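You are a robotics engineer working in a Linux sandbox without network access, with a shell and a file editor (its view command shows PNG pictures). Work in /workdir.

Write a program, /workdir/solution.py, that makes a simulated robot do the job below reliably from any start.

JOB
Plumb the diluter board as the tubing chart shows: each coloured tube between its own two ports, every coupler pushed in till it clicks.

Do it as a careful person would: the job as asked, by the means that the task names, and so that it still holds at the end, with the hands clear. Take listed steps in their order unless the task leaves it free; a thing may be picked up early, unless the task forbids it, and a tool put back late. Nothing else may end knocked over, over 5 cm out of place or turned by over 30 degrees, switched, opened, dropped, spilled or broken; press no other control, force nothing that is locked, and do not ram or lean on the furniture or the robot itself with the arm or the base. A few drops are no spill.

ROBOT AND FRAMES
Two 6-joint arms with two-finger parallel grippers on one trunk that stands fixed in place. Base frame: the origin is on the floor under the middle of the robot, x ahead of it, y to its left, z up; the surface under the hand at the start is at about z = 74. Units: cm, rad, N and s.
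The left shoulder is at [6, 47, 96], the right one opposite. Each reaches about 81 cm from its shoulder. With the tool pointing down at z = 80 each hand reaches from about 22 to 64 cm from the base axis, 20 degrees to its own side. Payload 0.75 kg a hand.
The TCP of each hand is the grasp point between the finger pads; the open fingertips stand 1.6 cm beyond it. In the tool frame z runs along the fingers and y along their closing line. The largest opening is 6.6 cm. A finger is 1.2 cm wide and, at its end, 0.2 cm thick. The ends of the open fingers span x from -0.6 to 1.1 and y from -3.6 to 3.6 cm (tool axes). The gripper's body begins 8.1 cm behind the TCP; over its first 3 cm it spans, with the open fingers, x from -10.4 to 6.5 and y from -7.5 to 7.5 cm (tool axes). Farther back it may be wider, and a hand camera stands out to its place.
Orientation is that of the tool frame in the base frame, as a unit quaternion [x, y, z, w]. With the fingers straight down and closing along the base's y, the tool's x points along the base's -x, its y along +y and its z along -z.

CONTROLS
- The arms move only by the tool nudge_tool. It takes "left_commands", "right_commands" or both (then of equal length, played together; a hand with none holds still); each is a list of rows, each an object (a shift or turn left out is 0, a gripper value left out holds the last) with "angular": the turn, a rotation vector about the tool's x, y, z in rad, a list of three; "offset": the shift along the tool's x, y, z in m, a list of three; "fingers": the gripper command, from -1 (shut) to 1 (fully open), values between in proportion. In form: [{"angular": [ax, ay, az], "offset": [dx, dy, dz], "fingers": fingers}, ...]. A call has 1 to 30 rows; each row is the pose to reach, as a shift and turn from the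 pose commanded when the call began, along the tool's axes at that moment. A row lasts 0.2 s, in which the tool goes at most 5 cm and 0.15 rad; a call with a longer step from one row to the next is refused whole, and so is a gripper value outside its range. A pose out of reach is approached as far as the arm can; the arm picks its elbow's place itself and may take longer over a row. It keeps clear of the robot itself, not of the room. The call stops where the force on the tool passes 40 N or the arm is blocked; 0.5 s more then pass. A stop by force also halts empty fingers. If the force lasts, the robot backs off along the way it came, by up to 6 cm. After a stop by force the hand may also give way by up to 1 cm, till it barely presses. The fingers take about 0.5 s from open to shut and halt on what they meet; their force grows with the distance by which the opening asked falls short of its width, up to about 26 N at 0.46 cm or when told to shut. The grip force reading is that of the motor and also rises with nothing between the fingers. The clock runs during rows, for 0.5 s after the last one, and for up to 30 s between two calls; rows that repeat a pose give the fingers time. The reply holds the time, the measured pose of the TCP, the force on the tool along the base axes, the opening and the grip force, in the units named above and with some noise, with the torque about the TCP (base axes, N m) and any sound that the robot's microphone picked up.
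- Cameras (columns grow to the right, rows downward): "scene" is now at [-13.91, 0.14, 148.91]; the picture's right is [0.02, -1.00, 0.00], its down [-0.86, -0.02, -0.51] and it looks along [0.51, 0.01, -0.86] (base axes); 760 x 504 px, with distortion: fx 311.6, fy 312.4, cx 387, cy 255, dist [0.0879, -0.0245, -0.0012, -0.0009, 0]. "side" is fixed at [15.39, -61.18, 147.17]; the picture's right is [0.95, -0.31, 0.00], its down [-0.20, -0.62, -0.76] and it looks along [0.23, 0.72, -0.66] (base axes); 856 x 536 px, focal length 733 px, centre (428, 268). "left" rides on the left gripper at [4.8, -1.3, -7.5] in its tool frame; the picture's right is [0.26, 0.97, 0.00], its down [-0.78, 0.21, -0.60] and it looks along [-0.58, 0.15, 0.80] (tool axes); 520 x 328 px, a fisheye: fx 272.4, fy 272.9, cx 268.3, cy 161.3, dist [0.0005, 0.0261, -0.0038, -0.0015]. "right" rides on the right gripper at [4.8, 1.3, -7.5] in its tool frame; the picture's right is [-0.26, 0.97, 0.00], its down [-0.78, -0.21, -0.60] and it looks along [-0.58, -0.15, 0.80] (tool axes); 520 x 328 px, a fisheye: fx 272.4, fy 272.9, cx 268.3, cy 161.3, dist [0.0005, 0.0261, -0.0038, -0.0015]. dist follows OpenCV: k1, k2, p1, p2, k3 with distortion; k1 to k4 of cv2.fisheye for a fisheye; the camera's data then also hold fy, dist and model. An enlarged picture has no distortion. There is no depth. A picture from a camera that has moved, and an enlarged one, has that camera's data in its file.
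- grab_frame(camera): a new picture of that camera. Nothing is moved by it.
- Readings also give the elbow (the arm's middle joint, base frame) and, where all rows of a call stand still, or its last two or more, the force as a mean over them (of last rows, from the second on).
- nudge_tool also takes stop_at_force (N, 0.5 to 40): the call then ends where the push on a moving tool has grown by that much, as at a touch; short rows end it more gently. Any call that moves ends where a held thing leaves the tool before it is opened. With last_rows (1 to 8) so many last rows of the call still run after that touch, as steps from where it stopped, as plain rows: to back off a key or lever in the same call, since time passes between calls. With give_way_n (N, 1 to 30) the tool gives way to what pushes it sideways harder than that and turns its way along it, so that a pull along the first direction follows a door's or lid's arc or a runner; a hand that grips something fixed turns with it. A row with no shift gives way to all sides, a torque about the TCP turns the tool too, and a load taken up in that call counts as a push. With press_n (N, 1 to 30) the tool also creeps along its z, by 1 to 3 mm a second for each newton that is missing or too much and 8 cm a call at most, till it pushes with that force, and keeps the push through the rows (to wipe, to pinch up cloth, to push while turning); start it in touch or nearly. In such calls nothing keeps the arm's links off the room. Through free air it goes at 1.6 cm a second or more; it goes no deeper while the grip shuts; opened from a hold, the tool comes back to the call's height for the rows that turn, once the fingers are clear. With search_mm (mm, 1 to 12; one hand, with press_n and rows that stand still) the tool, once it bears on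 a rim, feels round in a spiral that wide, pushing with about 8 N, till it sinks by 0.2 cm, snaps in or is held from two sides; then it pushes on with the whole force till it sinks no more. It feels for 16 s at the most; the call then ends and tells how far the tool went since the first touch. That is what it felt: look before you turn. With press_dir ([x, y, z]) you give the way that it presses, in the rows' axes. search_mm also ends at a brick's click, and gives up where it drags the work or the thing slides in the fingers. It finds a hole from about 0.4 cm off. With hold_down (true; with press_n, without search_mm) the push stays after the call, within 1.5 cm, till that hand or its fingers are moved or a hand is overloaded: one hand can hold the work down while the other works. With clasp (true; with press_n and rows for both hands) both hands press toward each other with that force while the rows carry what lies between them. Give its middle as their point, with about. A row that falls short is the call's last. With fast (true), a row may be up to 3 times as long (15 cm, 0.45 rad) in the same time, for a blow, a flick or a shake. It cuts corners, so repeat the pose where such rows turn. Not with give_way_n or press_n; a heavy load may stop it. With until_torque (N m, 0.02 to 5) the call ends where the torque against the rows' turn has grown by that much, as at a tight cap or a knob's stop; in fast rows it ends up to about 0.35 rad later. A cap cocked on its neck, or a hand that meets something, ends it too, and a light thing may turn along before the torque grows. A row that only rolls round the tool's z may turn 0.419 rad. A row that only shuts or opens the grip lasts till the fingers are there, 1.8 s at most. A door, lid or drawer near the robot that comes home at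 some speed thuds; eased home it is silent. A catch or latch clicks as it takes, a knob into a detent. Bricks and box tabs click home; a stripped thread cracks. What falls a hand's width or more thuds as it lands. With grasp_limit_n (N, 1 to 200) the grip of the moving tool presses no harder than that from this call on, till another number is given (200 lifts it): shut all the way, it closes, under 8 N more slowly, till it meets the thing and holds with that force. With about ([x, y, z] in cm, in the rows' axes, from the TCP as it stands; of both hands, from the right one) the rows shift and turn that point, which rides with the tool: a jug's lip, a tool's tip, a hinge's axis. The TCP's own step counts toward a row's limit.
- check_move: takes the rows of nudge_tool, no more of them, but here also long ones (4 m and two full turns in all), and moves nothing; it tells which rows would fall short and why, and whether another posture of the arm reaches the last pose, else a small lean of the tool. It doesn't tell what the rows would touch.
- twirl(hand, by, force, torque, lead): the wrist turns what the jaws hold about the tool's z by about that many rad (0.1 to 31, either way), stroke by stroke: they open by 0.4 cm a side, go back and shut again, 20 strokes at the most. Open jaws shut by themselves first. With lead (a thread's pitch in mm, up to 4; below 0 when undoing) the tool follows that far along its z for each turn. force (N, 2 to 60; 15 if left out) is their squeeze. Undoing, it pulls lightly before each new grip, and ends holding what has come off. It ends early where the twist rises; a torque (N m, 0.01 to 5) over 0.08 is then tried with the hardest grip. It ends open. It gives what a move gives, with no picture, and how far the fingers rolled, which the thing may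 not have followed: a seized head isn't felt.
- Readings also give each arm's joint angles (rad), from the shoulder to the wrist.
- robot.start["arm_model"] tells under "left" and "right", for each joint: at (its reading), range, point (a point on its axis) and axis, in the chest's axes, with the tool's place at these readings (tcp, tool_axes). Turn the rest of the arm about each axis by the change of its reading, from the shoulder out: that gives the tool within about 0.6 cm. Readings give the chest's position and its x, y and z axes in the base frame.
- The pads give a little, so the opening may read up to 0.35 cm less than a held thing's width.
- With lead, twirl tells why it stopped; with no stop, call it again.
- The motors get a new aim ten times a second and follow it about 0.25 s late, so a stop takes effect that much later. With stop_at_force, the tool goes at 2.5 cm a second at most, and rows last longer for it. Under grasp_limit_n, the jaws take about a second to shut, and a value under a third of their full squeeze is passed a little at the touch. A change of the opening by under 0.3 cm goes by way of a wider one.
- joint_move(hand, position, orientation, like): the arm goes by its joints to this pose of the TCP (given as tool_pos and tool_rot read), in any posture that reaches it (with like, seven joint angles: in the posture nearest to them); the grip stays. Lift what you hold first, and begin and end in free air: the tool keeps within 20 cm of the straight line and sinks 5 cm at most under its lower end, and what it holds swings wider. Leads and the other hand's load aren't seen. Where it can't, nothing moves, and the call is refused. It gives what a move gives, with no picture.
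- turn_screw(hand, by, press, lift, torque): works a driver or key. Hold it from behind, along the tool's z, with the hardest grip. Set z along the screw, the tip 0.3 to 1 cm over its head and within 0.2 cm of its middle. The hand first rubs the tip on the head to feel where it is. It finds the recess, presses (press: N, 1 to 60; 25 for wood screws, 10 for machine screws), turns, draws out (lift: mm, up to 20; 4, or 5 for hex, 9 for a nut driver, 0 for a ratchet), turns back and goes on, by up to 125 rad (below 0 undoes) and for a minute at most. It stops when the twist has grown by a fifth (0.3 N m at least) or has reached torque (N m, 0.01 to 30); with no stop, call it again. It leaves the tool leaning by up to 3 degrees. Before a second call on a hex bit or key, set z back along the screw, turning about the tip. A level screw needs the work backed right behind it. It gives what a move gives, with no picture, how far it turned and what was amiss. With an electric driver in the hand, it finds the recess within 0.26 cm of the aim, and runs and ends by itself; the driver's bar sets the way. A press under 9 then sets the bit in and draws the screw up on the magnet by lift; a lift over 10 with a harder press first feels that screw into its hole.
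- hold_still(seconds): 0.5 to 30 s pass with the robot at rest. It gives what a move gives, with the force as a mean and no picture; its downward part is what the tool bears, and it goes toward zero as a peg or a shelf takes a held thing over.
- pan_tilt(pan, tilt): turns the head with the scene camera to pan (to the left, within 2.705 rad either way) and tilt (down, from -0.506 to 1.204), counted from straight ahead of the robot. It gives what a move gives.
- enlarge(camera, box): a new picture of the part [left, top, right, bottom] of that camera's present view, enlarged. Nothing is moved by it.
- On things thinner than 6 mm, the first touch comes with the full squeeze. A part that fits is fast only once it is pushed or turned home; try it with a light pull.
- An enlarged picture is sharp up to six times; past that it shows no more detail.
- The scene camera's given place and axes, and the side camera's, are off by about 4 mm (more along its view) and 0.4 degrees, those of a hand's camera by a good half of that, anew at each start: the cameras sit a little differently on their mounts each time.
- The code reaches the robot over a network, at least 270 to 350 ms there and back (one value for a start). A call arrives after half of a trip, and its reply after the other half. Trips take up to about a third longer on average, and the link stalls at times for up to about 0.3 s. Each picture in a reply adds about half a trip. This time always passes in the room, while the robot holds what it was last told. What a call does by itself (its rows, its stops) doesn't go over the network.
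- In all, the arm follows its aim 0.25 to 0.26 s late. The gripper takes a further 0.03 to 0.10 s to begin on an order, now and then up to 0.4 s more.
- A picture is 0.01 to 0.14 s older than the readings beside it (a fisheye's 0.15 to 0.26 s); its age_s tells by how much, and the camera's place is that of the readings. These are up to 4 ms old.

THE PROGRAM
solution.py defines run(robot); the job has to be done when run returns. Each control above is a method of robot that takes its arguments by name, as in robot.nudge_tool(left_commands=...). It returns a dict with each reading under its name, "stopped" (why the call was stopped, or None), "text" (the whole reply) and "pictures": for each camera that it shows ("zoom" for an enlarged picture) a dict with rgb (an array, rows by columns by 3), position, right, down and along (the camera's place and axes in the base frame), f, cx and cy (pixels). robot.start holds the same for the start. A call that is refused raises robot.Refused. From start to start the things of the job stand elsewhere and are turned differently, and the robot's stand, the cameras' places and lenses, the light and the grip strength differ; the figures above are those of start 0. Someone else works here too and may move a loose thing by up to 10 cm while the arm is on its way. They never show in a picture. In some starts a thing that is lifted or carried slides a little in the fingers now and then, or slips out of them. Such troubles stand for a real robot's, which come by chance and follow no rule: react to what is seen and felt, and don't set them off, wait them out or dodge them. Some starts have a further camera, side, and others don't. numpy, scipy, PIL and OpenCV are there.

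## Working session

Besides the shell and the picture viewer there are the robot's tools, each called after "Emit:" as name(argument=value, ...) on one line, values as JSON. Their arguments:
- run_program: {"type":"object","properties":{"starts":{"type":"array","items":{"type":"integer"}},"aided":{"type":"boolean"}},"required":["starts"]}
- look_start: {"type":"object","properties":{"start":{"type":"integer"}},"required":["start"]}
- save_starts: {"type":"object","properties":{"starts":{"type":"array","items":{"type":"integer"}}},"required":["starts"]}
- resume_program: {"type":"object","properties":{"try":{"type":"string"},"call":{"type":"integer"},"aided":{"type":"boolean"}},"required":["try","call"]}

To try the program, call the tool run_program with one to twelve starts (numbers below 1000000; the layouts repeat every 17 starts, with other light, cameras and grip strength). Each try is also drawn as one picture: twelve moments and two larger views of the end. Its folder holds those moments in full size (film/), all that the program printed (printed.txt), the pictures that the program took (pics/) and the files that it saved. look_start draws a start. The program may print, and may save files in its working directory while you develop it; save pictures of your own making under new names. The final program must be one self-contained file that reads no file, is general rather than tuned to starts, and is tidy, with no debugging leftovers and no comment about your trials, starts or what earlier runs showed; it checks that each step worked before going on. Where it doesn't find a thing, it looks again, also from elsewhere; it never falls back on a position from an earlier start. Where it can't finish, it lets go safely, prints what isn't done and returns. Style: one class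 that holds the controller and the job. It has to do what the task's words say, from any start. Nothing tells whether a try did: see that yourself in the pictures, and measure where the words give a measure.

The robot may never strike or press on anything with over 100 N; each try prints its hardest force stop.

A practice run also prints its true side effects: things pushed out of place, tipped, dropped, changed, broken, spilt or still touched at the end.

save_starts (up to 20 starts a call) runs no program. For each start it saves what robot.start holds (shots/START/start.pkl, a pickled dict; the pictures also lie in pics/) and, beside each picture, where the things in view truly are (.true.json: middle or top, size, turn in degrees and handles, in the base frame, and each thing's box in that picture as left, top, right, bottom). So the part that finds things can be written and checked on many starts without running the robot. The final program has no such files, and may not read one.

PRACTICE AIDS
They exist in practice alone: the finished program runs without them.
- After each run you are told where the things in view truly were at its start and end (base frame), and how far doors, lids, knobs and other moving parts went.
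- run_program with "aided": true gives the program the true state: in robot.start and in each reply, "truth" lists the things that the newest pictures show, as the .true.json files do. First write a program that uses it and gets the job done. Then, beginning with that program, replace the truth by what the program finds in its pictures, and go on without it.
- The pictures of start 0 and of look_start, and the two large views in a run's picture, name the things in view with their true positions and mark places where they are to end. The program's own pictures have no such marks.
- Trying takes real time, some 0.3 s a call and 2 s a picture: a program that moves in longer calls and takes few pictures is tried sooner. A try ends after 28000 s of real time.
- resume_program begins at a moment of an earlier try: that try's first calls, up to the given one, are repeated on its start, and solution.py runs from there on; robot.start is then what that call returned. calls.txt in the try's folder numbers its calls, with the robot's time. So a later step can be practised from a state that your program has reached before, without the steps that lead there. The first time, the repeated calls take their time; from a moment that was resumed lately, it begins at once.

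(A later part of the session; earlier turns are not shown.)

```bash
cd /workdir; sed -n 1,470p src/d_job.py
```

```text
# ---------------------------------------------------------------- the job

TIMINGS = ((0.05, 0.55, 0.35, 1.0), (0.05, 0.95, 0.05, 0.95), (0.45, 1.0, 0.0, 0.6))
SHIFT_ANGLES = np.radians([52, 70, 90, 115])
SHIFT_COST = 2.5
BACK_ROW_COST = 5.0             # for a first coupler there: the other may get stuck on the board
BLOCKED_FORCE = 12.0            # N, upward on a hand that has landed on something
TRIES_PER_TUBE = (11, 16, 20)   # after the first, second and last round of the tubes


class Plumber:
    """Finds the board, the chart and the tubes, and plugs the couplers in one at a time.

    Places are those that the scene camera sees; drift is what each arm's readings add to them.
    A held coupler is given in the tool frame.
    """

    def __init__(self, robot):
        self.robot = robot
        self.readings = dict(robot.start)
        self.lenses = robot.start["pictures"]
        self.drift = {hand: np.zeros(3) for hand in SIDE}
        self.command = dict.fromkeys(SIDE)
        self.lead = {hand: np.zeros(6) for hand in SIDE}
        self.trim = {hand: np.zeros(6) for hand in SIDE}
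        self.mount = {hand: inverse(self.tool(hand)) @ camera_pose(self.lenses[hand])
                      for hand in SIDE}
        self.cast = {}
        self.head = None
        self.board = None
        self.chart = {}
        self.chart_pose = None
        self.seated = {}
        self.loose = {colour: [] for colour in COLOURS}
        self.lying = {colour: np.zeros((0, 3)) for colour in COLOURS}
        self.length = dict.fromkeys(COLOURS, 24.0)
        self.held = None
        self.clicked = False
        self.failures = []
        self.phantoms = {colour: [] for colour in COLOURS}
        self.shifts = dict.fromkeys(COLOURS, 0)
        self.misses = dict.fromkeys(COLOURS, 0)

    # ------------------------------------------------------------ moving

    def call(self, control, **arguments):
        reply = getattr(self.robot, control)(**arguments)
        self.readings.update(reply)
        self.clicked |= "snap" in reply["text"]
        return reply

    def tool(self, hand):
        return pose_of(self.readings[f"{hand}_tool_pos"] - self.drift[hand],
                       Rotation.from_quat(self.readings[f"{hand}_tool_rot"]).as_matrix())

    def opening(self, hand):
        return self.readings[f"{hand}_grip_width"]

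    def blocked(self, hand):
        return self.readings[f"{hand}_contact_force"][2] > BLOCKED_FORCE

    def joints(self, hand, pose):
        return joints_for(hand, shifted(pose, self.drift[hand]))

    def take_over(self, hand):
        """Command the arm to where it is, so that the relative moves that follow add up truly."""
        joints = self.joints(hand, self.tool(hand))
        pose = self.command[hand] = tool_at(hand, joints - sag(hand, joints))
        with contextlib.suppress(self.robot.Refused):
            self.call("joint_move", hand=hand, position=list(pose[:3, 3]),
                      orientation=list(Rotation.from_matrix(pose[:3, :3]).as_quat()),
                      like=list(self.readings[f"{hand}_joint angles"]))

    def drive(self, hand, targets, opening=None, loads=0):
        """Take the joints through the targets, each led by its lag. False if the arm was stopped.

        loads, one for each target, lead the joints further so that the tool bears on something."""
        aims = []
        for before, target in zip([self.joints(hand, self.tool(hand)), *targets], targets):
            self.lead[hand] = np.where(np.abs(target - before) > 8e-4,
                                       np.sign(target - before) * PLAY, self.lead[hand])
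            aims.append(target + self.lead[hand] + self.trim[hand] - sag(hand, target))
        poses = [tool_at(hand, aim) for aim in np.add(aims, loads)]
        while poses:
            if self.command[hand] is None:
                self.take_over(hand)
            poses = [pose for start, end in itertools.pairwise([self.command[hand], *poses])
                     for pose in straight(start, end, 4.8, 0.12)]
            steps = list(itertools.takewhile(
                lambda step: np.linalg.norm(rotvec_of(step)) < 2.0,
                [inverse(self.command[hand]) @ pose for pose in poses[:30]]))
            rows = [{"offset": list(step[:3, 3] / 100), "angular": list(rotvec_of(step))}
                    for step in steps]
            if opening is not None:
                rows[0]["fingers"] = opening / 3.3 - 1
            try:
                reply = self.call("nudge_tool", **{f"{hand}_commands": rows})
            except self.robot.Refused:
                return False
            self.command[hand], poses = poses[len(rows) - 1], poses[len(rows):]
            if reply["stopped"] or "out of reach" in reply["text"]:
                self.command[hand] = None
            if reply["stopped"]:
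                return False
        return True

    def follow(self, hand, path, opening=None):
        """A long move, with time to settle at its end. False if it was stopped."""
        self.trim[hand] = np.zeros(6)
        return self.drive(hand, [self.joints(hand, pose) for pose in [*path, path[-1]]], opening)

    def slide(self, hand, shift):
        """A short, straight move. False if it was stopped."""
        path = straight(self.tool(hand), shifted(self.tool(hand), shift), 1.2)
        return self.drive(hand, [self.joints(hand, pose) for pose in path])

    def miss(self, hand, goal, onward):
        """How far the tool is from the goal; the way in which it will go on counts little."""
        offset = self.tool(hand)[:3, 3] - goal[:3, 3]
        return distance(offset, 0.6 * (offset @ onward) * onward)

    def ease(self, hand, goal, onward, within, opening=None):
        """Bring the tool to within this distance of the goal. False if it can't get there.

        Each joint runs up to the goal the way in which it will go on, so that its friction is
        the same every time, and what is left over is made up for in the next run-up."""
        path = straight(self.tool(hand), shifted(goal, -0.5 * onward), 1.2)
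        if self.strain(hand, [*path, goal], slack=0.09) == np.inf:
            return False
        target = self.joints(hand, goal)
        step = self.joints(hand, shifted(goal, 0.5 * onward)) - target
        run_up = np.copysign(np.maximum(np.abs(step), 0.004), step)
        way = [self.joints(hand, pose) for pose in path[:-1]]
        for _ in range(4):
            way += [target - share * run_up for share in (1, 1, 0.65, 0.3, 0, 0)]
            if not self.drive(hand, way, opening):
                return False
            if self.blocked(hand) or self.command[hand] is None:
                break
            left, way = target - self.joints(hand, self.tool(hand)), []
            self.trim[hand] = np.clip(self.trim[hand] + 0.65 * left, -MOST_TRIM, MOST_TRIM)
            if self.miss(hand, goal, onward) < within:
                break
        return self.miss(hand, goal, onward) < 1.0

    def push(self, hand, shift, forces):
        """Shift the held coupler, then make its tip bear with each of these forces in turn."""
        tool = self.tool(hand)
        targets = [self.joints(hand, pose) for pose in straight(tool, shifted(tool, shift), 0.2)]
        loads = yielding(hand, targets[-1], self.held[0] + TIP * self.held[1],
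                         [np.zeros(3)] * len(targets) + list(forces))
        return self.drive(hand, targets + targets[-1:] * len(forces), loads=loads)

    def grip(self, hand, opening):
        self.call("nudge_tool", **{f"{hand}_commands": [{"fingers": opening / 3.3 - 1}]})

    def travel(self, hand, goal, opening=WIDE_OPENING):
        """Take the empty hand to a pose by its joints, over whatever is in the way."""
        first, last = self.joints(hand, self.tool(hand)), self.joints(hand, goal)
        count = int(np.abs(last - first).max() / 0.09) + 12
        shares = np.linspace(0, 1, count)[1:, None]
        tubes, ways = self.arches(), []
        for hop, wait in ((0, 0), (0.15, 0), (0.2, 0.15), (0.35, 0.2), (0.5, 0.25)):
            joints = first + (last - first) * ramp(shares, wait, 1 - wait)
            joints[:, 1:2] -= hop * ramp(np.minimum(shares, 1 - shares), 0, 0.25)
            path = [shifted(tool_at(hand, row), -self.drift[hand]) for row in joints]
            crowding = self.crowding(hand, path[1:-1], opening, tubes, room=2.0)
            ways.append((min(crowding, 100 - 2 * hop) + hop, path))
            if crowding == 0:
                break
        return self.follow(hand, min(ways, key=lambda way: way[0])[1], opening)

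    def park(self, hand):
        """Take the hand out of the scene camera's view of the table."""
        goal = pose_of([28, 45 * SIDE[hand], 102], axes(-UP, level(np.pi)))
        for _ in range(3):
            if distance(self.tool(hand)[:3, 3], goal[:3, 3]) < 5 or self.travel(hand, goal):
                break
            self.slide(hand, 4 * UP)
        self.command[hand] = None

    # ------------------------------------------------------------ looking

    def look(self, camera, place, points):
        """An enlarged picture of these points by a camera that is now at this place."""
        lens = self.lenses[camera]
        local = unit(carry(inverse(place), points))
        off_axis = np.arccos(local[:, 2:])
        radius = off_axis if lens.get("model") == "fisheye" else np.tan(off_axis)
        pixels = unit(local[:, :2] + 1e-9) * radius * lens["f"] + [lens["cx"], lens["cy"]]
        size = np.array(lens["rgb"].shape[1::-1])
        low = np.clip(pixels.min(axis=0), 0, size - 60)
        high = np.clip(pixels.max(axis=0), low + 60, size)
        shot = self.call("enlarge", camera=camera,
                         box=[int(edge) for edge in (*low, *high)])["pictures"]["zoom"]
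        picture = develop(shot, place, self.cast.get(camera))
        self.cast[camera] = picture["cast"]
        return picture

    def hand_look(self, hand, points, margin):
        """A picture of these points by the hand's camera, and a mask of the fingers in it."""
        place = self.tool(hand) @ self.mount[hand]
        corners = np.array([(x, y, 0) for x in (-1, 1) for y in (-1, 1)]) @ place[:3, :3].T
        around = np.reshape(points, (-1, 1, 3)) + margin * corners
        picture = self.look(hand, place, around.reshape(-1, 3))
        return picture, finger_cover(picture, self.tool(hand), self.opening(hand))

    def aim_head(self, pan, tilt):
        self.call("pan_tilt", pan=pan, tilt=tilt)
        self.head = camera_pose(self.call("grab_frame", camera="scene")["pictures"]["scene"])

    def scene_look(self, frame, xs, ys, zs):
        return self.look("scene", self.head, carry(frame, list(itertools.product(xs, ys, zs))))

    def find_board_and_chart(self):
        for pan, tilt in ((0, 0.85), (0.15, 0.75), (-0.15, 0.95), (0, 0.7)):
            self.cast.pop("scene", None)
            self.aim_head(pan, tilt)
            board, match = find_board(self.scene_look(np.eye(4), (28, 72), (-40, 40), [TABLE_Z]))
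            if match > 0.3:
                chart = read_chart(self.scene_look(board, [17], (-32, 32), (70, 104)), board)
                if chart:
                    self.board, (self.chart, self.chart_pose) = board, chart
                    return True
        return False

    def port(self, name, z=PORT_Z):
        return carry(self.board, [*PORTS[name], z])

    def calibrate(self, hand):
        """Set the hand's camera by its fingers, and the arm's drift by two rings on the board."""
        rings = [self.port(name) for name, (_, y) in PORTS.items() if y * SIDE[hand] > 15]
        middle = np.mean(rings, axis=0)
        toward = heading_of(middle - shoulder(hand))
        fingers_seen = False
        for height, ahead, swing in ((7, 1.5, 0), (9, -1, 0.4), (9, 3, -0.4),
                                     (13, 0, 0), (11, -2, -0.8)):
            self.travel(hand, pose_of(middle + height * UP + ahead * level(toward + swing),
                                      axes(-UP, -level(toward + swing))), 3.6)
            if not fingers_seen:
                tool = self.tool(hand)
                picture, _ = self.hand_look(hand, carry(tool, [0, 0, 0.5]), 4.0)
                shift, on_edge = fit_fingers(picture, tool, self.opening(hand))
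                fingers_seen = on_edge > 0.6
                self.mount[hand] = shifted(self.mount[hand], -shift * fingers_seen)
            picture, hidden = self.hand_look(hand, rings, 5.0)
            guess, _ = climb(
                lambda trials: sum(ring_scores(picture, ring + trials) for ring in rings),
                scattered([4, 4, 3], 20000), np.full(3, 0.15))
            fits = [fit_port(picture, ring + guess, 0.6, hidden) for ring in rings]
            if fingers_seen and all(fits):
                self.drift[hand] += np.mean([fit[0] for fit in fits], axis=0) - middle
                return True
        return False

    def anchor(self, colour):
        """The centre of this tube's coupler that is already plugged in, or None."""
        ports = [name for name in self.chart[colour] if name in self.seated]
        return self.port(ports[0], SEATED_Z) if ports else None

    def open_ports(self, colour):
        return [name for name in self.chart[colour] if name not in self.seated]

    def on_board(self, points, margin=0.2):
        """Whether these points are over the board, or behind it."""
        x, y, _ = np.moveaxis(carry(inverse(self.board), points), -1, 0)
        return (x > -PLATE_X - margin) & (np.abs(y) < PLATE_Y + margin)

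    def search_field(self, picture, colour):
        """A mask of where this tube can be; the chart is left out where it shows that colour."""
        areas = (OVERHANG if colour in HUES else TABLE_TOP), BACK_AREA
        table = [carry(self.board, list(itertools.product(*area, [TABLE_Z]))) for area in areas]
        printed = [(CHART_LEAN * height, y, TABLE_Z + height) for y in (-CHART_Y, CHART_Y)
                   for height in (4 if colour in HUES else 0, CHART_HEIGHT)]
        return cover(picture, table) * (1 - cover(picture, [carry(self.chart_pose, printed)]))

    def spot(self, picture, colour, hidden=0):
        """What looks like a coupler of this colour in a picture of the table: (coupler, score)."""
        depth = distance(at_height(picture, np.array(picture["shade"].shape[::-1]) / 2, 76),
                         picture["eye"])
        like = likeness(picture, colour, depth) * (1 - hidden) * self.search_field(picture, colour)
        others = np.max([likeness(picture, other, depth) for other in HUES if other != colour],
                        axis=0)
        clear = cv2.erode(like, np.ones((2, 2))) * (cv2.dilate(others, disc(4)) < 0.3)
        pixels = np.argwhere(clear > 0.7)[::3, ::-1]
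        points = at_height(picture, pixels.reshape(-1, 2), 74.5)
        if self.anchor(colour) is None:
            self.lying[colour] = np.concatenate([self.lying[colour],
                                                 points[~self.on_board(points)]])
        upright = [upright_coupler(picture, like, self.port(name, SEATED_Z + 0.7))
                   for name in PORTS if name not in self.seated]
        found = [(coupler, match + 0.1 + end_score(picture, like, *coupler))
                 for coupler, match in upright if match > 0.6]
        if colour == "black":
            dark_parts = [carry(self.board, [*place, z] + circle(1.1, 12))
                          for place in (*PORT_XY, KNOB) for z in (PORT_Z, 79)]
            like = like * (1 - cover(picture, dark_parts))
        found += [resting_coupler(picture, like, self.board, pixel, self.anchor(colour))
                  for pixel in thick_spots(like, 0.7 * picture["f"] / depth, 12)]
        if self.anchor(colour) is not None:
            plugged = self.anchor(colour) - picture["eye"]
            found = [(coupler, match) for coupler, match in found if distance(plugged, 0)
                     * angle_between(coupler[0] - picture["eye"], plugged) > 3]
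        return [(coupler, match - 0.15 * self.on_board(coupler[0])) for coupler, match in found]

    def believe(self, colour, sightings):
        """Take the likeliest of these sightings for the tube's loose couplers."""
        def credit(sighting):
            (centre, _), match = sighting
            return match - 0.2 * sum(distance(centre, place) < 3 for place in self.phantoms[colour])

        anchor, kept = self.anchor(colour), []
        for coupler, match in sorted(sightings, key=credit, reverse=True):
            ends = [centre for (centre, _), _ in kept] + ([] if anchor is None else [anchor])
            if match > 0.4 and len(ends) < 2 and all(
                    4 < distance(coupler[0], end) < LONGEST_TUBE for end in ends):
                kept.append((coupler, match))
        self.loose[colour] = [coupler for coupler, _ in kept]
        if len(kept) == 2 and min(match for _, match in kept) > 0.47:
            span = distance(*(centre for centre, _ in self.loose[colour]))
            self.length[colour] = max(self.length[colour], span)

    def survey(self):
        """Check the plugged couplers, and find the loose ones, in a fresh overview."""
        picture = self.scene_look(self.board, (-31, 24), (-42, 31), [TABLE_Z])
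        for name, colour in list(self.seated.items()):
            seat = self.port(name, SEATED_Z)
            barrel = project(picture, seat + 0.9 * UP + scattered([0.4, 0.4, 0.6], 100))
            like = likeness(picture, colour, distance(seat, picture["eye"]))
            if sample(like, barrel[None]).mean() < 0.05:
                del self.seated[name]
        for colour in COLOURS:
            self.lying[colour] = np.zeros((0, 3))
            self.believe(colour, self.spot(picture, colour) if self.open_ports(colour) else [])

    def search(self, colour):
        """Look over the table for this tube with the hands' cameras, and plan from that."""
        sightings = []
        for hand, ys in (("left", (18, 0)), ("right", (-16, -32))):
            for x, y in itertools.product((-22, -3), ys):
                middle = carry(self.board, [x, y, TABLE_Z])
                toward = level(heading_of(middle - shoulder(hand)))
                pose = pose_of(middle + 22 * UP - 4 * toward, axes(-UP - 0.3 * toward, -toward))
                if self.strain(hand, [pose]) < np.inf and self.travel(hand, pose, 6.6):
                    picture, hidden = self.hand_look(hand, middle, 14)
                    sightings += self.spot(picture, colour, hidden)
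            self.park(hand)
        for _ in range(3):
            self.believe(colour, sightings)
            plan = self.plan(colour)
            if plan["cost"] < np.inf:
                break
            sightings = [(coupler, match) for coupler, match in sightings if all(
                distance(coupler[0], centre) > 3 for centre, _ in self.loose[colour])]
        return plan

    # ------------------------------------------------------------ planning

    def strain(self, hand, poses, slack=0.0):
        """A cost for nearness to the joints' limits; infinite where the arm can't follow."""
        joints = np.array([self.joints(hand, pose) for pose in poses])
        margins = np.minimum(joints - JOINTS_LOW, JOINTS_HIGH - joints)
        if margins.min() < -slack or np.abs(np.diff(joints, axis=0)).max(initial=0) > 0.6:
            return np.inf
        return 2 * float(ramp(margins, 0.35, 0).max(axis=0).sum())

    def arches(self, in_hand=None):
        """Points along the tubes that rise from the board, but only a stub of the one in hand."""
        points = [np.zeros((0, 3))]
        for colour, names in self.chart.items():
            ends = [(self.port(name, SEATED_Z), -UP) for name in names if name in self.seated]
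            if len(ends) == 1 and colour != in_hand:
                ends += self.loose[colour][:1]
            if len(ends) == 2:
                points.append(arch(*ends, self.length[colour]))
            elif ends:
                points.append(ends[0][0] + np.outer(np.arange(2.5, 8), UP))
        return np.concatenate(points)

    def crowding(self, hand, poses, opening, tubes, held=None, room=1.0):
        """A cost for the hand's nearness to things; infinite where it would hit a solid one.

        Along a path, as against a few poses on the spot, each touch of a tube adds up."""
        if self.board is None:
            return 0.0 if min(pose[2, 3] for pose in poses) > 92 else np.inf
        body = gripper_points(opening)
        if held is not None:
            body = np.concatenate([body, held[0] + np.outer([0.7, 1.5, TIP + 0.2], held[1])])
        wanted = room * np.clip(0.25 * (1.6 - body[:, 2]), 0.15, 1.5) + (room - 1)
        points = np.array([carry(pose, body) for pose in poses])
        plugs = [(x - 0.8, x + 0.8, y - 0.8, y + 0.8, SEATED_Z + TIP + 0.3)
                 for x, y in (PORTS[name] for name in self.seated)]
        gaps = solid_gaps(carry(inverse(self.board), points), np.array([*BOARD_PARTS, *plugs]))
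        gaps = np.minimum(gaps, chart_gaps(carry(inverse(self.chart_pose), points)))
        deck = ((points + self.drift[hand])[..., ::2] - [DECK_X, DECK_Z]).max(axis=-1).min()
        if gaps.min() < 0 or deck < -1:
            return np.inf
        cost = 4 * float(ramp(gaps / wanted, 1, 0).max() + 2 * ramp(deck, room, -1))
        if len(tubes):
            near = gripper_tree(opening).query([carry(inverse(pose), tubes) for pose in poses],
                                               distance_upper_bound=3)[0]
            stiffness = 0.4 + ramp(tubes[:, 2], 86, 81)
            touches = (ramp(near, 0.8 + 0.7 * room, 0.5) * stiffness).sum(axis=1)
            cost += float(touches.max() + 0.7 * touches.sum() * (len(poses) > 4))
        return cost

    def snagging(self, colour, grasp):
        """A cost for other tubes that the fingers would meet or catch in this grasp."""
        others = carry(inverse(grasp), np.concatenate(
            [points for other, points in self.lying.items() if other != colour]))
        if not len(others):
            return 0.0
        near = min(gripper_tree(width).query(others)[0].min()
                   for width in (HELD_WIDTH, PICK_OPENING))
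        return 9 * float(ramp(near, 0.9, 0.2))

    def distrust(self, pose):
        """A cost that grows each time that picking or plugging fails in about this pose."""
        return 2.5 * sum(distance(failed[:3, 3], pose[:3, 3]) < 2
                         and angle_between(failed[:3, 2], pose[:3, 2]) < 0.3
                         for failed in self.failures) ** 2

    def stranding(self, end):
        """A cost for leaving a tube's end at this place: too near the board or the table's edge."""
        x, y, _ = carry(inverse(self.board), end)
        return 8 * ramp(x, -14, -8) + 4 * ramp(x, -24, -29) + 4 * ramp(abs(y), 20, 27)

    def grasps(self, hand, colour, coupler, angles, neck=0.0):
        """The ways in which this hand can take the coupler, the cheapest first: (cost, grasp)."""
        centre, axis = coupler
        anchor, tubes = self.anchor(colour), self.arches(colour)
        if anchor is not None:
            own = arch((anchor, -UP), coupler, self.length[colour])
            tubes = np.concatenate([tubes, own[:-5 - 8 * (neck > NECK)]])
        lying = abs(axis[2]) < 0.25
        rolls = [0, 0.2, -0.2, 0.4, -0.4] if lying else np.radians(np.arange(-120, 121, 15))
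        spare = (0.85 if neck else 0.45) * np.array([0, 1, -1])
        asides = spare if lying and self.on_board(centre, margin=3) else [0]
        found = []
        for angle, roll, aside in itertools.product(angles, rolls, asides):
            inward = turn(axis * roll) @ axes(axis, [1e-3, 0, -1])[:, 0]
            grasp = grasp_pose(centre - neck * axis, axis, inward, angle, aside)
            poses = [backed_off(grasp, back) for back in (0, 2, 4, 6)]
            cost = self.strain(hand, poses) + (40 if lying else 0.8) * roll ** 2 + neck + abs(aside)
            if cost < np.inf:
                cost += self.crowding(hand, poses, PICK_OPENING, tubes)
            if cost < np.inf:
                found.append((cost + self.snagging(colour, grasp) + self.distrust(grasp), grasp))
        return sorted(found, key=lambda item: item[0])

    def pluggings(self, hand, colour, name, held, other_end):
        """The poses in which this hand can have the held coupler seated: (cost, pose)."""
        seat = self.port(name, SEATED_Z)
        tubes = np.concatenate([self.arches(colour),
                                arch((seat, -UP), other_end, self.length[colour])[5:]])
        for heading in np.radians(np.arange(-180, 180, 10)):
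            final = posed(held, seat, -UP, level(heading))
            poses = [final, shifted(final, 2 * UP), shifted(final, (HOVER_Z - SEATED_Z) * UP),
                     shifted(final, UP - 4 * final[:3, 2])]
            cost = self.strain(hand, poses)
            if cost < np.inf:
                backward = abs(wrapped(heading_of(other_end[0] - seat) - heading))
                cost += self.crowding(hand, poses, PICK_OPENING, tubes)
                cost += 4 * ramp(backward, 1.4, np.pi) + self.distrust(final)
            if cost < np.inf:
                yield cost, final

    def routes(self, colour, centre, other, name):
```

```bash
cd /workdir; sed -n 470,930p src/d_job.py
```

```text
    def routes(self, colour, centre, other, name):
        """Ways for a coupler to go to a port: (cost, detour, how the other end will then be)."""
        anchor, hover = self.anchor(colour), self.port(name, HOVER_Z)
        if anchor is None:
            detours = [[carry(self.board, [front, np.clip(PORTS[name][1] + side, -30, 25), 80.5])]
                       for front in (-14, -22) for side in (-8, 0, 8)]
        else:
            radius = max(9.0, (distance(centre[:2], anchor[:2])
                               + distance(hover[:2], anchor[:2])) / 2)
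            halfway = unit(unit((centre - anchor) * [1, 1, 0]) + unit((hover - anchor) * [1, 1, 0]))
            detours = [[(anchor + sign * radius * halfway) * [1, 1, 0] + HOVER_Z * UP]
                       for sign in (1, -1)]
        for detour in [[], *detours]:
            line = along_line([centre, *detour, hover], 30)
            cost = 0.03 * np.linalg.norm(np.diff(line, axis=0), axis=1).sum()
            if anchor is None:
                end = trailed(other, line, self.length[colour], STANDOFF)
                second = next(self.port(port) for port in self.chart[colour] if port != name)
                swing = abs(wrapped(heading_of(end - hover) - heading_of(second - hover)))
                cost += self.stranding(end) + 1.5 * swing + BACK_ROW_COST * ("filter" in name)
                yield cost, detour, standing_at(end, hover)
            else:
                closest = np.linalg.norm((line - anchor)[:, :2], axis=1).min()
                cost += 6 * ramp(closest, min(9, distance(hover[:2], anchor[:2])), 2)
                yield cost, detour, (anchor, -UP)

    def deliveries(self, hand, colour, start, held, other):
        """The ways to bring a held coupler over an open port, as options for best_option."""
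        centre = carry(start, held[0])
        for name in self.open_ports(colour):
            routes = sorted(self.routes(colour, centre, other, name),
                            key=lambda route: route[0])[:3]
            for cost, final in self.pluggings(hand, colour, name, held, routes[0][2]):
                hover = self.port(name, HOVER_Z) - 1.8 * level(heading_of(final[:3, 2]))
                twist = 0.7 * tilt_and_yaw(start, final)[1] ** 2
                for route_cost, detour, end in routes:
                    yield {"cost": cost + twist + route_cost, "hand": hand, "start": start,
                           "held": held, "stops": [*detour, hover], "final": final,
                           "port": name, "other end": end}

    def resting_places(self, colour, centre, other):
        """Places where a coupler could be put down: (cost of plugging from there, coupler)."""
        anchor, length = self.anchor(colour), self.length[colour]
        if anchor is None:
            layouts = []
            for x, y in itertools.product((-15, -19, -23), (-31, -25, -18, -13, -8, 8, 13, 18, 22)):
                place = carry(self.board, [x, y, TABLE_Z + BARREL])
                end = trailed(other, [centre, place], length, 1.0)
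                x, y, _ = carry(inverse(self.board), end)
                risk = (0.35 * max(0, length - distance(place, other)) + 4 * ramp(x, -12, -8)
                        + 5 * ramp(x, -26, -31) + 10 * ramp(y, 23, 28) + 5 * ramp(y, -30, -38))
                layouts.append((risk, [(place, unit(place - end)), (end, unit(end - place))]))
        else:
            places = [anchor + STANDOFF * length * level(bearing)
                      for bearing in np.radians(np.arange(0, 360, 20))]
            layouts = [(self.stranding(place), [standing_at(place, anchor)]) for place in places]
        places = [(risk + self.plan_plugging(colour, couplers)["cost"], couplers[0])
                  for risk, couplers in layouts if risk < 5]
        return sorted(places, key=lambda place: place[0])[:8]

    def set_downs(self, hand, colour, start, held, places):
        """The ways to put a held coupler down at these places, as options for best_option.

        A tube that is plugged in at its other end springs back if it is taken far."""
        tubes, per_cm = self.arches(colour), 0.03 if self.anchor(colour) is None else 0.25
        for cost, (centre, axis) in places:
            final = posed(held, centre + 0.4 * UP, axis, -UP)
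            poses = [final, backed_off(final, 4)]
            cost += self.strain(hand, poses) + self.crowding(hand, poses, PICK_OPENING, tubes)
            cost += per_cm * distance(centre, carry(start, held[0]))
            cost += 0.3 * tilt_and_yaw(start, final)[1] ** 2 + self.distrust(final)
            yield {"cost": cost + SHIFT_COST * (1 + 2 * self.shifts[colour]),
                   "hand": hand, "start": start, "held": held, "stops": [centre + 3.5 * UP],
                   "final": final, "port": None}

    def transport(self, option, tubes):
        """The best path that lifts the held coupler and takes it by the stops, and its cost."""
        hand, start, held = option["hand"], option["start"], option["held"]
        centre = carry(start, held[0])
        best = np.inf, None
        for extra, timing in itertools.product((0, 3.5, 8, 12), TIMINGS):
            if best[0] < 0.6 * extra + 0.5:
                break
            lift = max(1.5, (81.0 if self.on_board(centre) else 78.5) + extra - centre[2])
            rise = straight(start, shifted(start, lift * UP), 1.5)
            path = rise + carrying(rise[-1], held[0],
                                   [stop + extra * UP for stop in option["stops"]],
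                                   *tilt_and_yaw(start, option["final"]), timing)
            if extra:
                path += straight(path[-1], shifted(path[-1], -extra * UP), 1.5)
            cost = 0.6 * extra + self.strain(hand, path, slack=0.05)
            if cost < best[0]:
                cost += self.crowding(hand, path[len(rise) - 1::2], HELD_WIDTH, tubes, held)
            if cost < best[0]:
                best = cost, path
        return best

    def best_option(self, colour, options):
        """The cheapest option, with its path; its cost is infinite if none can be carried out."""
        best, tubes = {"cost": np.inf}, self.arches(colour)
        for option in sorted(options, key=lambda option: option["cost"])[:60]:
            if option["cost"] >= best["cost"] - 1.0:
                break
            extra, path = self.transport(option, tubes)
            if option["cost"] + extra < best["cost"]:
                best = dict(option, cost=option["cost"] + extra, path=path)
        return best

    def other_end(self, colour, coupler, couplers):
        """The centre of the tube's other loose coupler, or a guess at it."""
        centre, axis = coupler
        others = [other for other, _ in couplers if distance(other, centre) > 5]
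        return others[0] if others else centre - self.length[colour] * level(heading_of(axis))

    def plan_plugging(self, colour, couplers):
        """The best way to take one of these couplers and plug it in."""
        options = []
        for hand, coupler in itertools.product(SIDE, couplers):
            other = self.other_end(colour, coupler, couplers)
            for cost, grasp in self.grasps(hand, colour, coupler, [GRIP_ANGLE])[:4]:
                options += [dict(option, cost=option["cost"] + cost) for option in self.deliveries(
                    hand, colour, grasp, moved(inverse(grasp), coupler), other)]
        return self.best_option(colour, options)

    def plan_shifting(self, colour, couplers, by_arch=False):
        """The best way to take one of these couplers to where it can be plugged in from.

        by_arch takes the tube where it arches over from its port, clear of the board's parts."""
        options = []
        for coupler in couplers:
            holds = [(coupler, 0), (coupler, NECK)]
            if by_arch:
                curve = arch((self.anchor(colour), -UP), coupler, self.length[colour])
                holds = [straightened(curve, index) for index in (15, 17, 19)]
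            grasps = [(hand, end, *found) for hand, (end, neck) in itertools.product(SIDE, holds)
                      for found in self.grasps(hand, colour, end, SHIFT_ANGLES, neck)[:8]]
            places = grasps and self.resting_places(colour, coupler[0],
                                                    self.other_end(colour, coupler, couplers))
            places = [place for place in places if distance(place[1][0], coupler[0]) > 3]
            for hand, end, cost, grasp in grasps:
                options += [dict(option, cost=option["cost"] + cost) for option in self.set_downs(
                    hand, colour, grasp, moved(inverse(grasp), end), places)]
        return self.best_option(colour, options)

    def plan(self, colour, plugging=None):
        """The best next step for this tube: to plug a coupler in, or first to shift one."""
        plans = [plugging or self.plan_plugging(colour, self.loose[colour])]
        if plans[0]["cost"] > 7.5:
            plans.append(self.plan_shifting(colour, self.loose[colour]))
        best = min(plans, key=lambda plan: plan["cost"])
        if self.anchor(colour) is not None and (self.misses[colour] % 3 == 2 or best["cost"] > 25):
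            freeing = self.plan_shifting(colour, self.loose[colour], by_arch=True)
            return freeing if freeing["cost"] < np.inf else best
        return best

    # ------------------------------------------------------------ handling a coupler

    def find_coupler(self, hand, colour, plan, coupler, reach, lean):
        """The coupler near this guess as the hand's camera shows it, or None.

        Where the plan takes the tube by its arch, it is the tube that is looked for."""
        if by_its_arch(plan):
            neck = neck_of(plan["held"])
            spot = coupler[0] - neck * coupler[1]
            picture, hidden = self.hand_look(hand, spot, 3.5 + reach)
            seen = fit_tube(picture, colour, spot, coupler[1], 1.5 + reach, hidden)
            return seen and (seen[0] + neck * seen[1], seen[1])
        for more in (0, 1):
            picture, hidden = self.hand_look(hand, coupler[0] - 0.3 * coupler[1],
                                             2.9 + reach + more)
            centre, axis, match, on_edge = fit_coupler(picture, colour, *coupler, reach + more,
                                                       lean + 0.3 * more, hidden)
            if match > 0.25 and on_edge > 0.5 and match + on_edge > 1.05:
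                return centre, axis
        return None

    def approach(self, colour, plan):
        """Bring a hand over the coupler, planning anew if it isn't as thought.

        Returns the plan and the coupler as the hand sees it, or None."""
        for leeway, lean in ((2, 0.25), (3, 0.3), (5, 0.5)):
            if plan["cost"] == np.inf:
                return None
            hand, expected = plan["hand"], moved(plan["start"], plan["held"])
            self.park(next(other for other in SIDE if other != hand))
            seen = (self.travel(hand, backed_off(plan["start"], 6))
                    and self.find_coupler(hand, colour, plan, expected, 2.5, 0.55))
            if not seen:
                self.failures.append(plan["start"])
                self.phantoms[colour].append(expected[0])
                return None
            centre, axis = seen
            offset = distance(centre, expected[0])
            if by_its_arch(plan) or (offset < leeway and angle_between(axis, expected[1]) < lean):
                return plan, seen
            centre = expected[0] if offset < 2 else centre
            axis = axis if abs(axis[2]) > 0.2 else unit(axis * [1, 1, 0])
            z = max(floor_under(self.board, centre) + resting_height(axis), centre[2] - 1)
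            self.loose[colour] = [(np.array([*centre[:2], z]), axis)] + [
                other for other in self.loose[colour] if distance(other[0], expected[0]) > 1]
            plan = self.plan(colour)
        return None

    def regrasp(self, hand, plan, centre, axis):
        """The planned grasp, moved onto this coupler and turned with it as far as the arm can."""
        held = plan["held"]
        place, planned = moved(plan["start"], held)
        for share in (0, 0.35, 0.7, 1):
            aim = unit(axis + share * (planned - axis))
            inward = axes(aim, plan["start"][:3, 2])[:, 0]
            grasp = grasp_pose(centre - neck_of(held) * axis, aim, inward,
                               angle_between(held[1], UP), held[0][1])
            if self.strain(hand, [grasp], slack=0.04) + self.crowding(
                    hand, [shifted(grasp, place - centre + 0.3 * UP)], PICK_OPENING, []) < np.inf:
                break
        return grasp

    def straddle(self, hand, colour, plan, coupler, beyond):
        """Set the open fingers round the coupler, taking it to be farther than it looks by beyond.

        Returns the coupler as last seen, or None."""
        for back in (2.2, 0, 0, 0):
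            grasp = self.regrasp(hand, plan, *self.farther(hand, coupler, beyond))
            onward = grasp[:3, 3] - backed_off(grasp, 1)[:3, 3]
            if self.miss(hand, grasp, onward) < 0.18:
                break
            if not self.ease(hand, backed_off(grasp, back), onward, 0.12 + 0.15 * back,
                             PICK_OPENING):
                return coupler if self.miss(hand, grasp, onward) < 0.4 else None
            coupler = self.find_coupler(hand, colour, plan, coupler, 0.5 + 0.2 * back, 0.2)
            if not coupler:
                break
        return coupler

    def farther(self, hand, coupler, beyond):
        eye = (self.tool(hand) @ self.mount[hand])[:3, 3]
        return coupler[0] + beyond * unit(coupler[0] - eye), coupler[1]

    def pick(self, hand, colour, plan, coupler):
        """Close the fingers on the coupler as the plan has it. True if they hold it.

        A dark coupler's shadow can make it look too near, so a second try reaches farther,
        unless the fingers have already landed on something."""
        for beyond in np.add((0, 1.0), 0.7 * by_its_arch(plan)):
            coupler = self.straddle(hand, colour, plan, coupler, beyond)
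            if not coupler:
                break
            landed = self.blocked(hand)
            self.grip(hand, 0)
            centre, axis = moved(inverse(self.tool(hand)), self.farther(hand, coupler, beyond))
            self.held = centre * [1, 0, 1], unit(axis * [1, 0, 1])
            if self.holding(hand):
                self.draw_out(hand)
                return True
            self.grip(hand, PICK_OPENING)
            if landed:
                break
        return False

    def draw_out(self, hand):
        """If the held coupler stands in a port, pull it straight up: its catch may have taken."""
        centre, axis = moved(self.tool(hand), self.held)
        nearest = min(distance(centre, self.port(name, SEATED_Z)) for name in PORTS)
        if axis[2] < -0.9 and nearest < 2.5:
            self.push(hand, -axis, [-force * axis for force in (6, 12, 18, 24, 24)])

    def holding(self, hand):
        return (0.15 if neck_of(self.held) > NECK - 1 else 0.95) < self.opening(hand) < 1.6

    def sight_port(self, hand, colour, port, reach, neighbours=()):
        """Measure the held coupler and the port in one picture.

        Returns whether the coupler was seen in the fingers, and (port, its normal) or None."""
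        tool = self.tool(hand)
        centre, axis = moved(tool, self.held)
        picture, hidden = self.hand_look(hand, [centre - 0.8 * axis, port], 1.6 + 0.7 * reach)
        for slip, lean in ((0.6, 0.25), (1.5, 0.7)):
            *seen, match, on_edge = fit_coupler(picture, colour, centre, axis, slip, lean, hidden,
                                                tool[:3, 1])
            if match > 0.25 and on_edge > 0.7:
                self.held = moved(inverse(tool), seen)
                break
        hidden = np.maximum(hidden, coupler_cover(picture, *moved(tool, self.held)))
        return (self.holding(hand) and match + on_edge > 1.0,
                fit_port(picture, port, reach, hidden, neighbours))

    def tip(self, hand):
        return carry(self.tool(hand), self.held[0] + TIP * self.held[1])

    def find_port(self, hand, colour, name):
        """Find the port from above, from a few places if need be: (port, its normal), or None."""
        frame = axes(UP, self.tool(hand)[:3, 2])
        neighbours = [self.port(other) for other in PORTS if other not in (name, *self.seated)]
        for step in ((-1.5, 0, 0), (-0.8, 1.2, 0.3), (-0.5, -2.4, 0), (-1.5, 1.2, 0), None):
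            in_hand, port = self.sight_port(hand, colour, self.port(name), 3.0, neighbours)
            if in_hand and port:
                return port
            if not (step and self.holding(hand) and self.slide(hand, frame @ step)):
                return None

    def line_up(self, hand, colour, name, port, normal):
        """Bring the stem just over the hole and square to it: (port, its normal), or None."""
        misses = 0
        for height in (1.2, 0.6, 0.6, 0.6, 0.6, 0.6):
            tool = self.tool(hand)
            rotation = turn(swing_onto(tool[:3, :3] @ self.held[1], -normal)) @ tool[:3, :3]
            goal = pose_of(port - rotation @ (self.held[0] + TIP * self.held[1]), rotation)
            final = posed(self.held, self.port(name, SEATED_Z), -UP, rotation[:, 2])
            if (misses > 1 or self.crowding(hand, [final], HELD_WIDTH, []) == np.inf
                    or not self.ease(hand, shifted(goal, height * normal), -normal,
                                     0.06 if height < 1 else 0.25)):
                return None
            in_hand, seen = self.sight_port(hand, colour, port, 0.6 + misses)
            if not (in_hand and seen):
                misses += 1
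                continue
            port, normal = seen
            above = self.tip(hand) - port
            if (above @ normal < 0.9 and np.linalg.norm(np.cross(above, normal)) < 0.08
                    and angle_between(self.tool(hand)[:3, :3] @ self.held[1], -normal) < 0.04):
                break
        return seen if in_hand else None

    def push_home(self, hand, port, normal):
        """Push the stem, now in the hole, home until it clicks, rocking it if need be."""
        round_about = np.tile(circle(1, 8), (2, 1))
        for force, rock in ((16, 0), (18, 6), (23, 9)):
            left = 1.2 + (self.tip(hand) - port) @ normal
            forces = [-normal * force * share for share in (0.3, 0.6, 1, 1)]
            if rock:
                forces += [*(rock * round_about - force * normal), -force * normal]
            if self.clicked or not self.push(hand, -normal * np.clip(left, 0, 0.9), forces):
                return

    def plug(self, hand, colour, name):
        """Set the held coupler, now near its port, into the hole and push it home."""
        self.clicked = False
        seen, veer = self.find_port(hand, colour, name), np.zeros(3)
        for _ in range(5):
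            seen = seen and self.line_up(hand, colour, name, *seen)
            if not seen:
                return False
            port, normal = seen
            above = (self.tip(hand) - port) @ normal
            self.push(hand, -normal * (above + 0.5) - veer, [-2 * normal] * 2)
            in_hand, seen_now = self.sight_port(hand, colour, port, 0.5)
            port, _ = seen_now or seen
            astray = np.cross(normal, np.cross(self.tip(hand) - port, normal))
            veer += np.clip(0.4 * astray, -0.15, 0.15)
            if in_hand and (port - self.tip(hand)) @ normal > 0.25:
                self.push_home(hand, port, normal)
            if self.clicked:
                self.seated[name] = colour
                self.push(hand, np.zeros(3), [np.zeros(3)])
                return True
            self.push(hand, 0.3 * normal, [6 * normal] * 2)
            self.slide(hand, normal * max(0, 1.0 - (self.tip(hand) - port) @ normal))
            in_hand, seen_now = self.sight_port(hand, colour, port, 0.8)
            seen = in_hand and (seen_now or seen)
        return False

    def deliver(self, hand, colour, other):
        """Carry the held coupler to a port and plug it in. True if it clicked home."""
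        options = self.deliveries(hand, colour, self.tool(hand), self.held, other)
        plan = self.best_option(colour, options)
        if plan["cost"] < np.inf:
            if self.follow(hand, plan["path"]) and self.plug(hand, colour, plan["port"]):
                self.loose[colour] = [plan["other end"]]
                return True
            self.failures.append(plan["final"])
        return False

    def put_down(self, hand, colour, other):
        """Put the held coupler where it can well be taken again, or else on the table below."""
        start = self.tool(hand)
        places = self.resting_places(colour, carry(start, self.held[0]), other)
        places = [(min(cost, 40), coupler) for cost, coupler in places]
        plan = self.best_option(colour, self.set_downs(hand, colour, start, self.held, places))
        if plan["cost"] < np.inf:
            self.follow(hand, plan["path"] + straight(plan["path"][-1], plan["final"], 0.7))
            self.failures.append(plan["final"])
        self.shifts[colour] += 1

    def let_go(self, hand):
        self.grip(hand, PICK_OPENING)
        self.slide(hand, UP - 4 * self.tool(hand)[:3, 2])

    def advance(self, colour, plan):
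        """Take a coupler of this colour, and plug it in or put it in a better place."""
        near = self.approach(colour, plan)
        self.misses[colour] += 1
        if near is not None:
            plan, coupler = near
            hand, other = plan["hand"], self.other_end(colour, coupler, self.loose[colour])
            picked = self.pick(hand, colour, plan, coupler)
            plugged = picked and plan["port"] and self.deliver(hand, colour, other)
            if picked and not plugged and self.holding(hand):
                self.put_down(hand, colour, other)
            if plugged:
                self.shifts[colour] = self.misses[colour] = 0
            elif not (picked and self.holding(hand)):
                self.failures.append(plan["start"])
            self.let_go(hand)
        for hand in SIDE:
            self.park(hand)

    # ------------------------------------------------------------ the whole job

    def plumb(self, tries, limit):
        """Plug the tubes in, those with the farthest ports first, up to limit tries for each."""
        rank = {colour: -sum(PORTS[name][0] for name in self.chart[colour]) for colour in COLOURS}
        while True:
            self.survey()
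            left = [colour for colour in COLOURS
                    if self.open_ports(colour) and tries[colour] < limit]
            if not left:
                return
            due = ([colour for colour in left if self.anchor(colour) is not None]
                   or [colour for colour in left if rank[colour] == min(map(rank.get, left))])
            plans = {colour: self.plan_plugging(colour, self.loose[colour]) for colour in due}
            colour = min(due, key=lambda colour: plans[colour]["cost"])
            tries[colour] += 1
            plan = self.plan(colour, plans[colour])
            if plan["cost"] == np.inf:
                plan = self.search(colour)
                tries[colour] += 2 * (plan["cost"] == np.inf)
            self.advance(colour, plan)

    def run(self):
        for hand in SIDE:
            self.park(hand)
        if not self.find_board_and_chart():
            print("Nothing done: the board or its chart wasn't found.")
            return
        for hand in SIDE:
            self.calibrate(hand)
            self.park(hand)
        tries = dict.fromkeys(COLOURS, 0)
        for limit in TRIES_PER_TUBE:
            try:
                self.plumb(tries, limit)
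            except (ValueError, cv2.error, self.robot.Refused) as trouble:
                print(f"A step broke off: {trouble}")
                for hand in SIDE:
                    self.let_go(hand)
                    self.park(hand)
        missing = [name for name in PORTS if name not in self.seated]
        if missing:
            print("Not plugged in: " + ", ".join(missing))
        else:
            print("All ten couplers clicked home.")


def run(robot):
    Plumber(robot).run()
```

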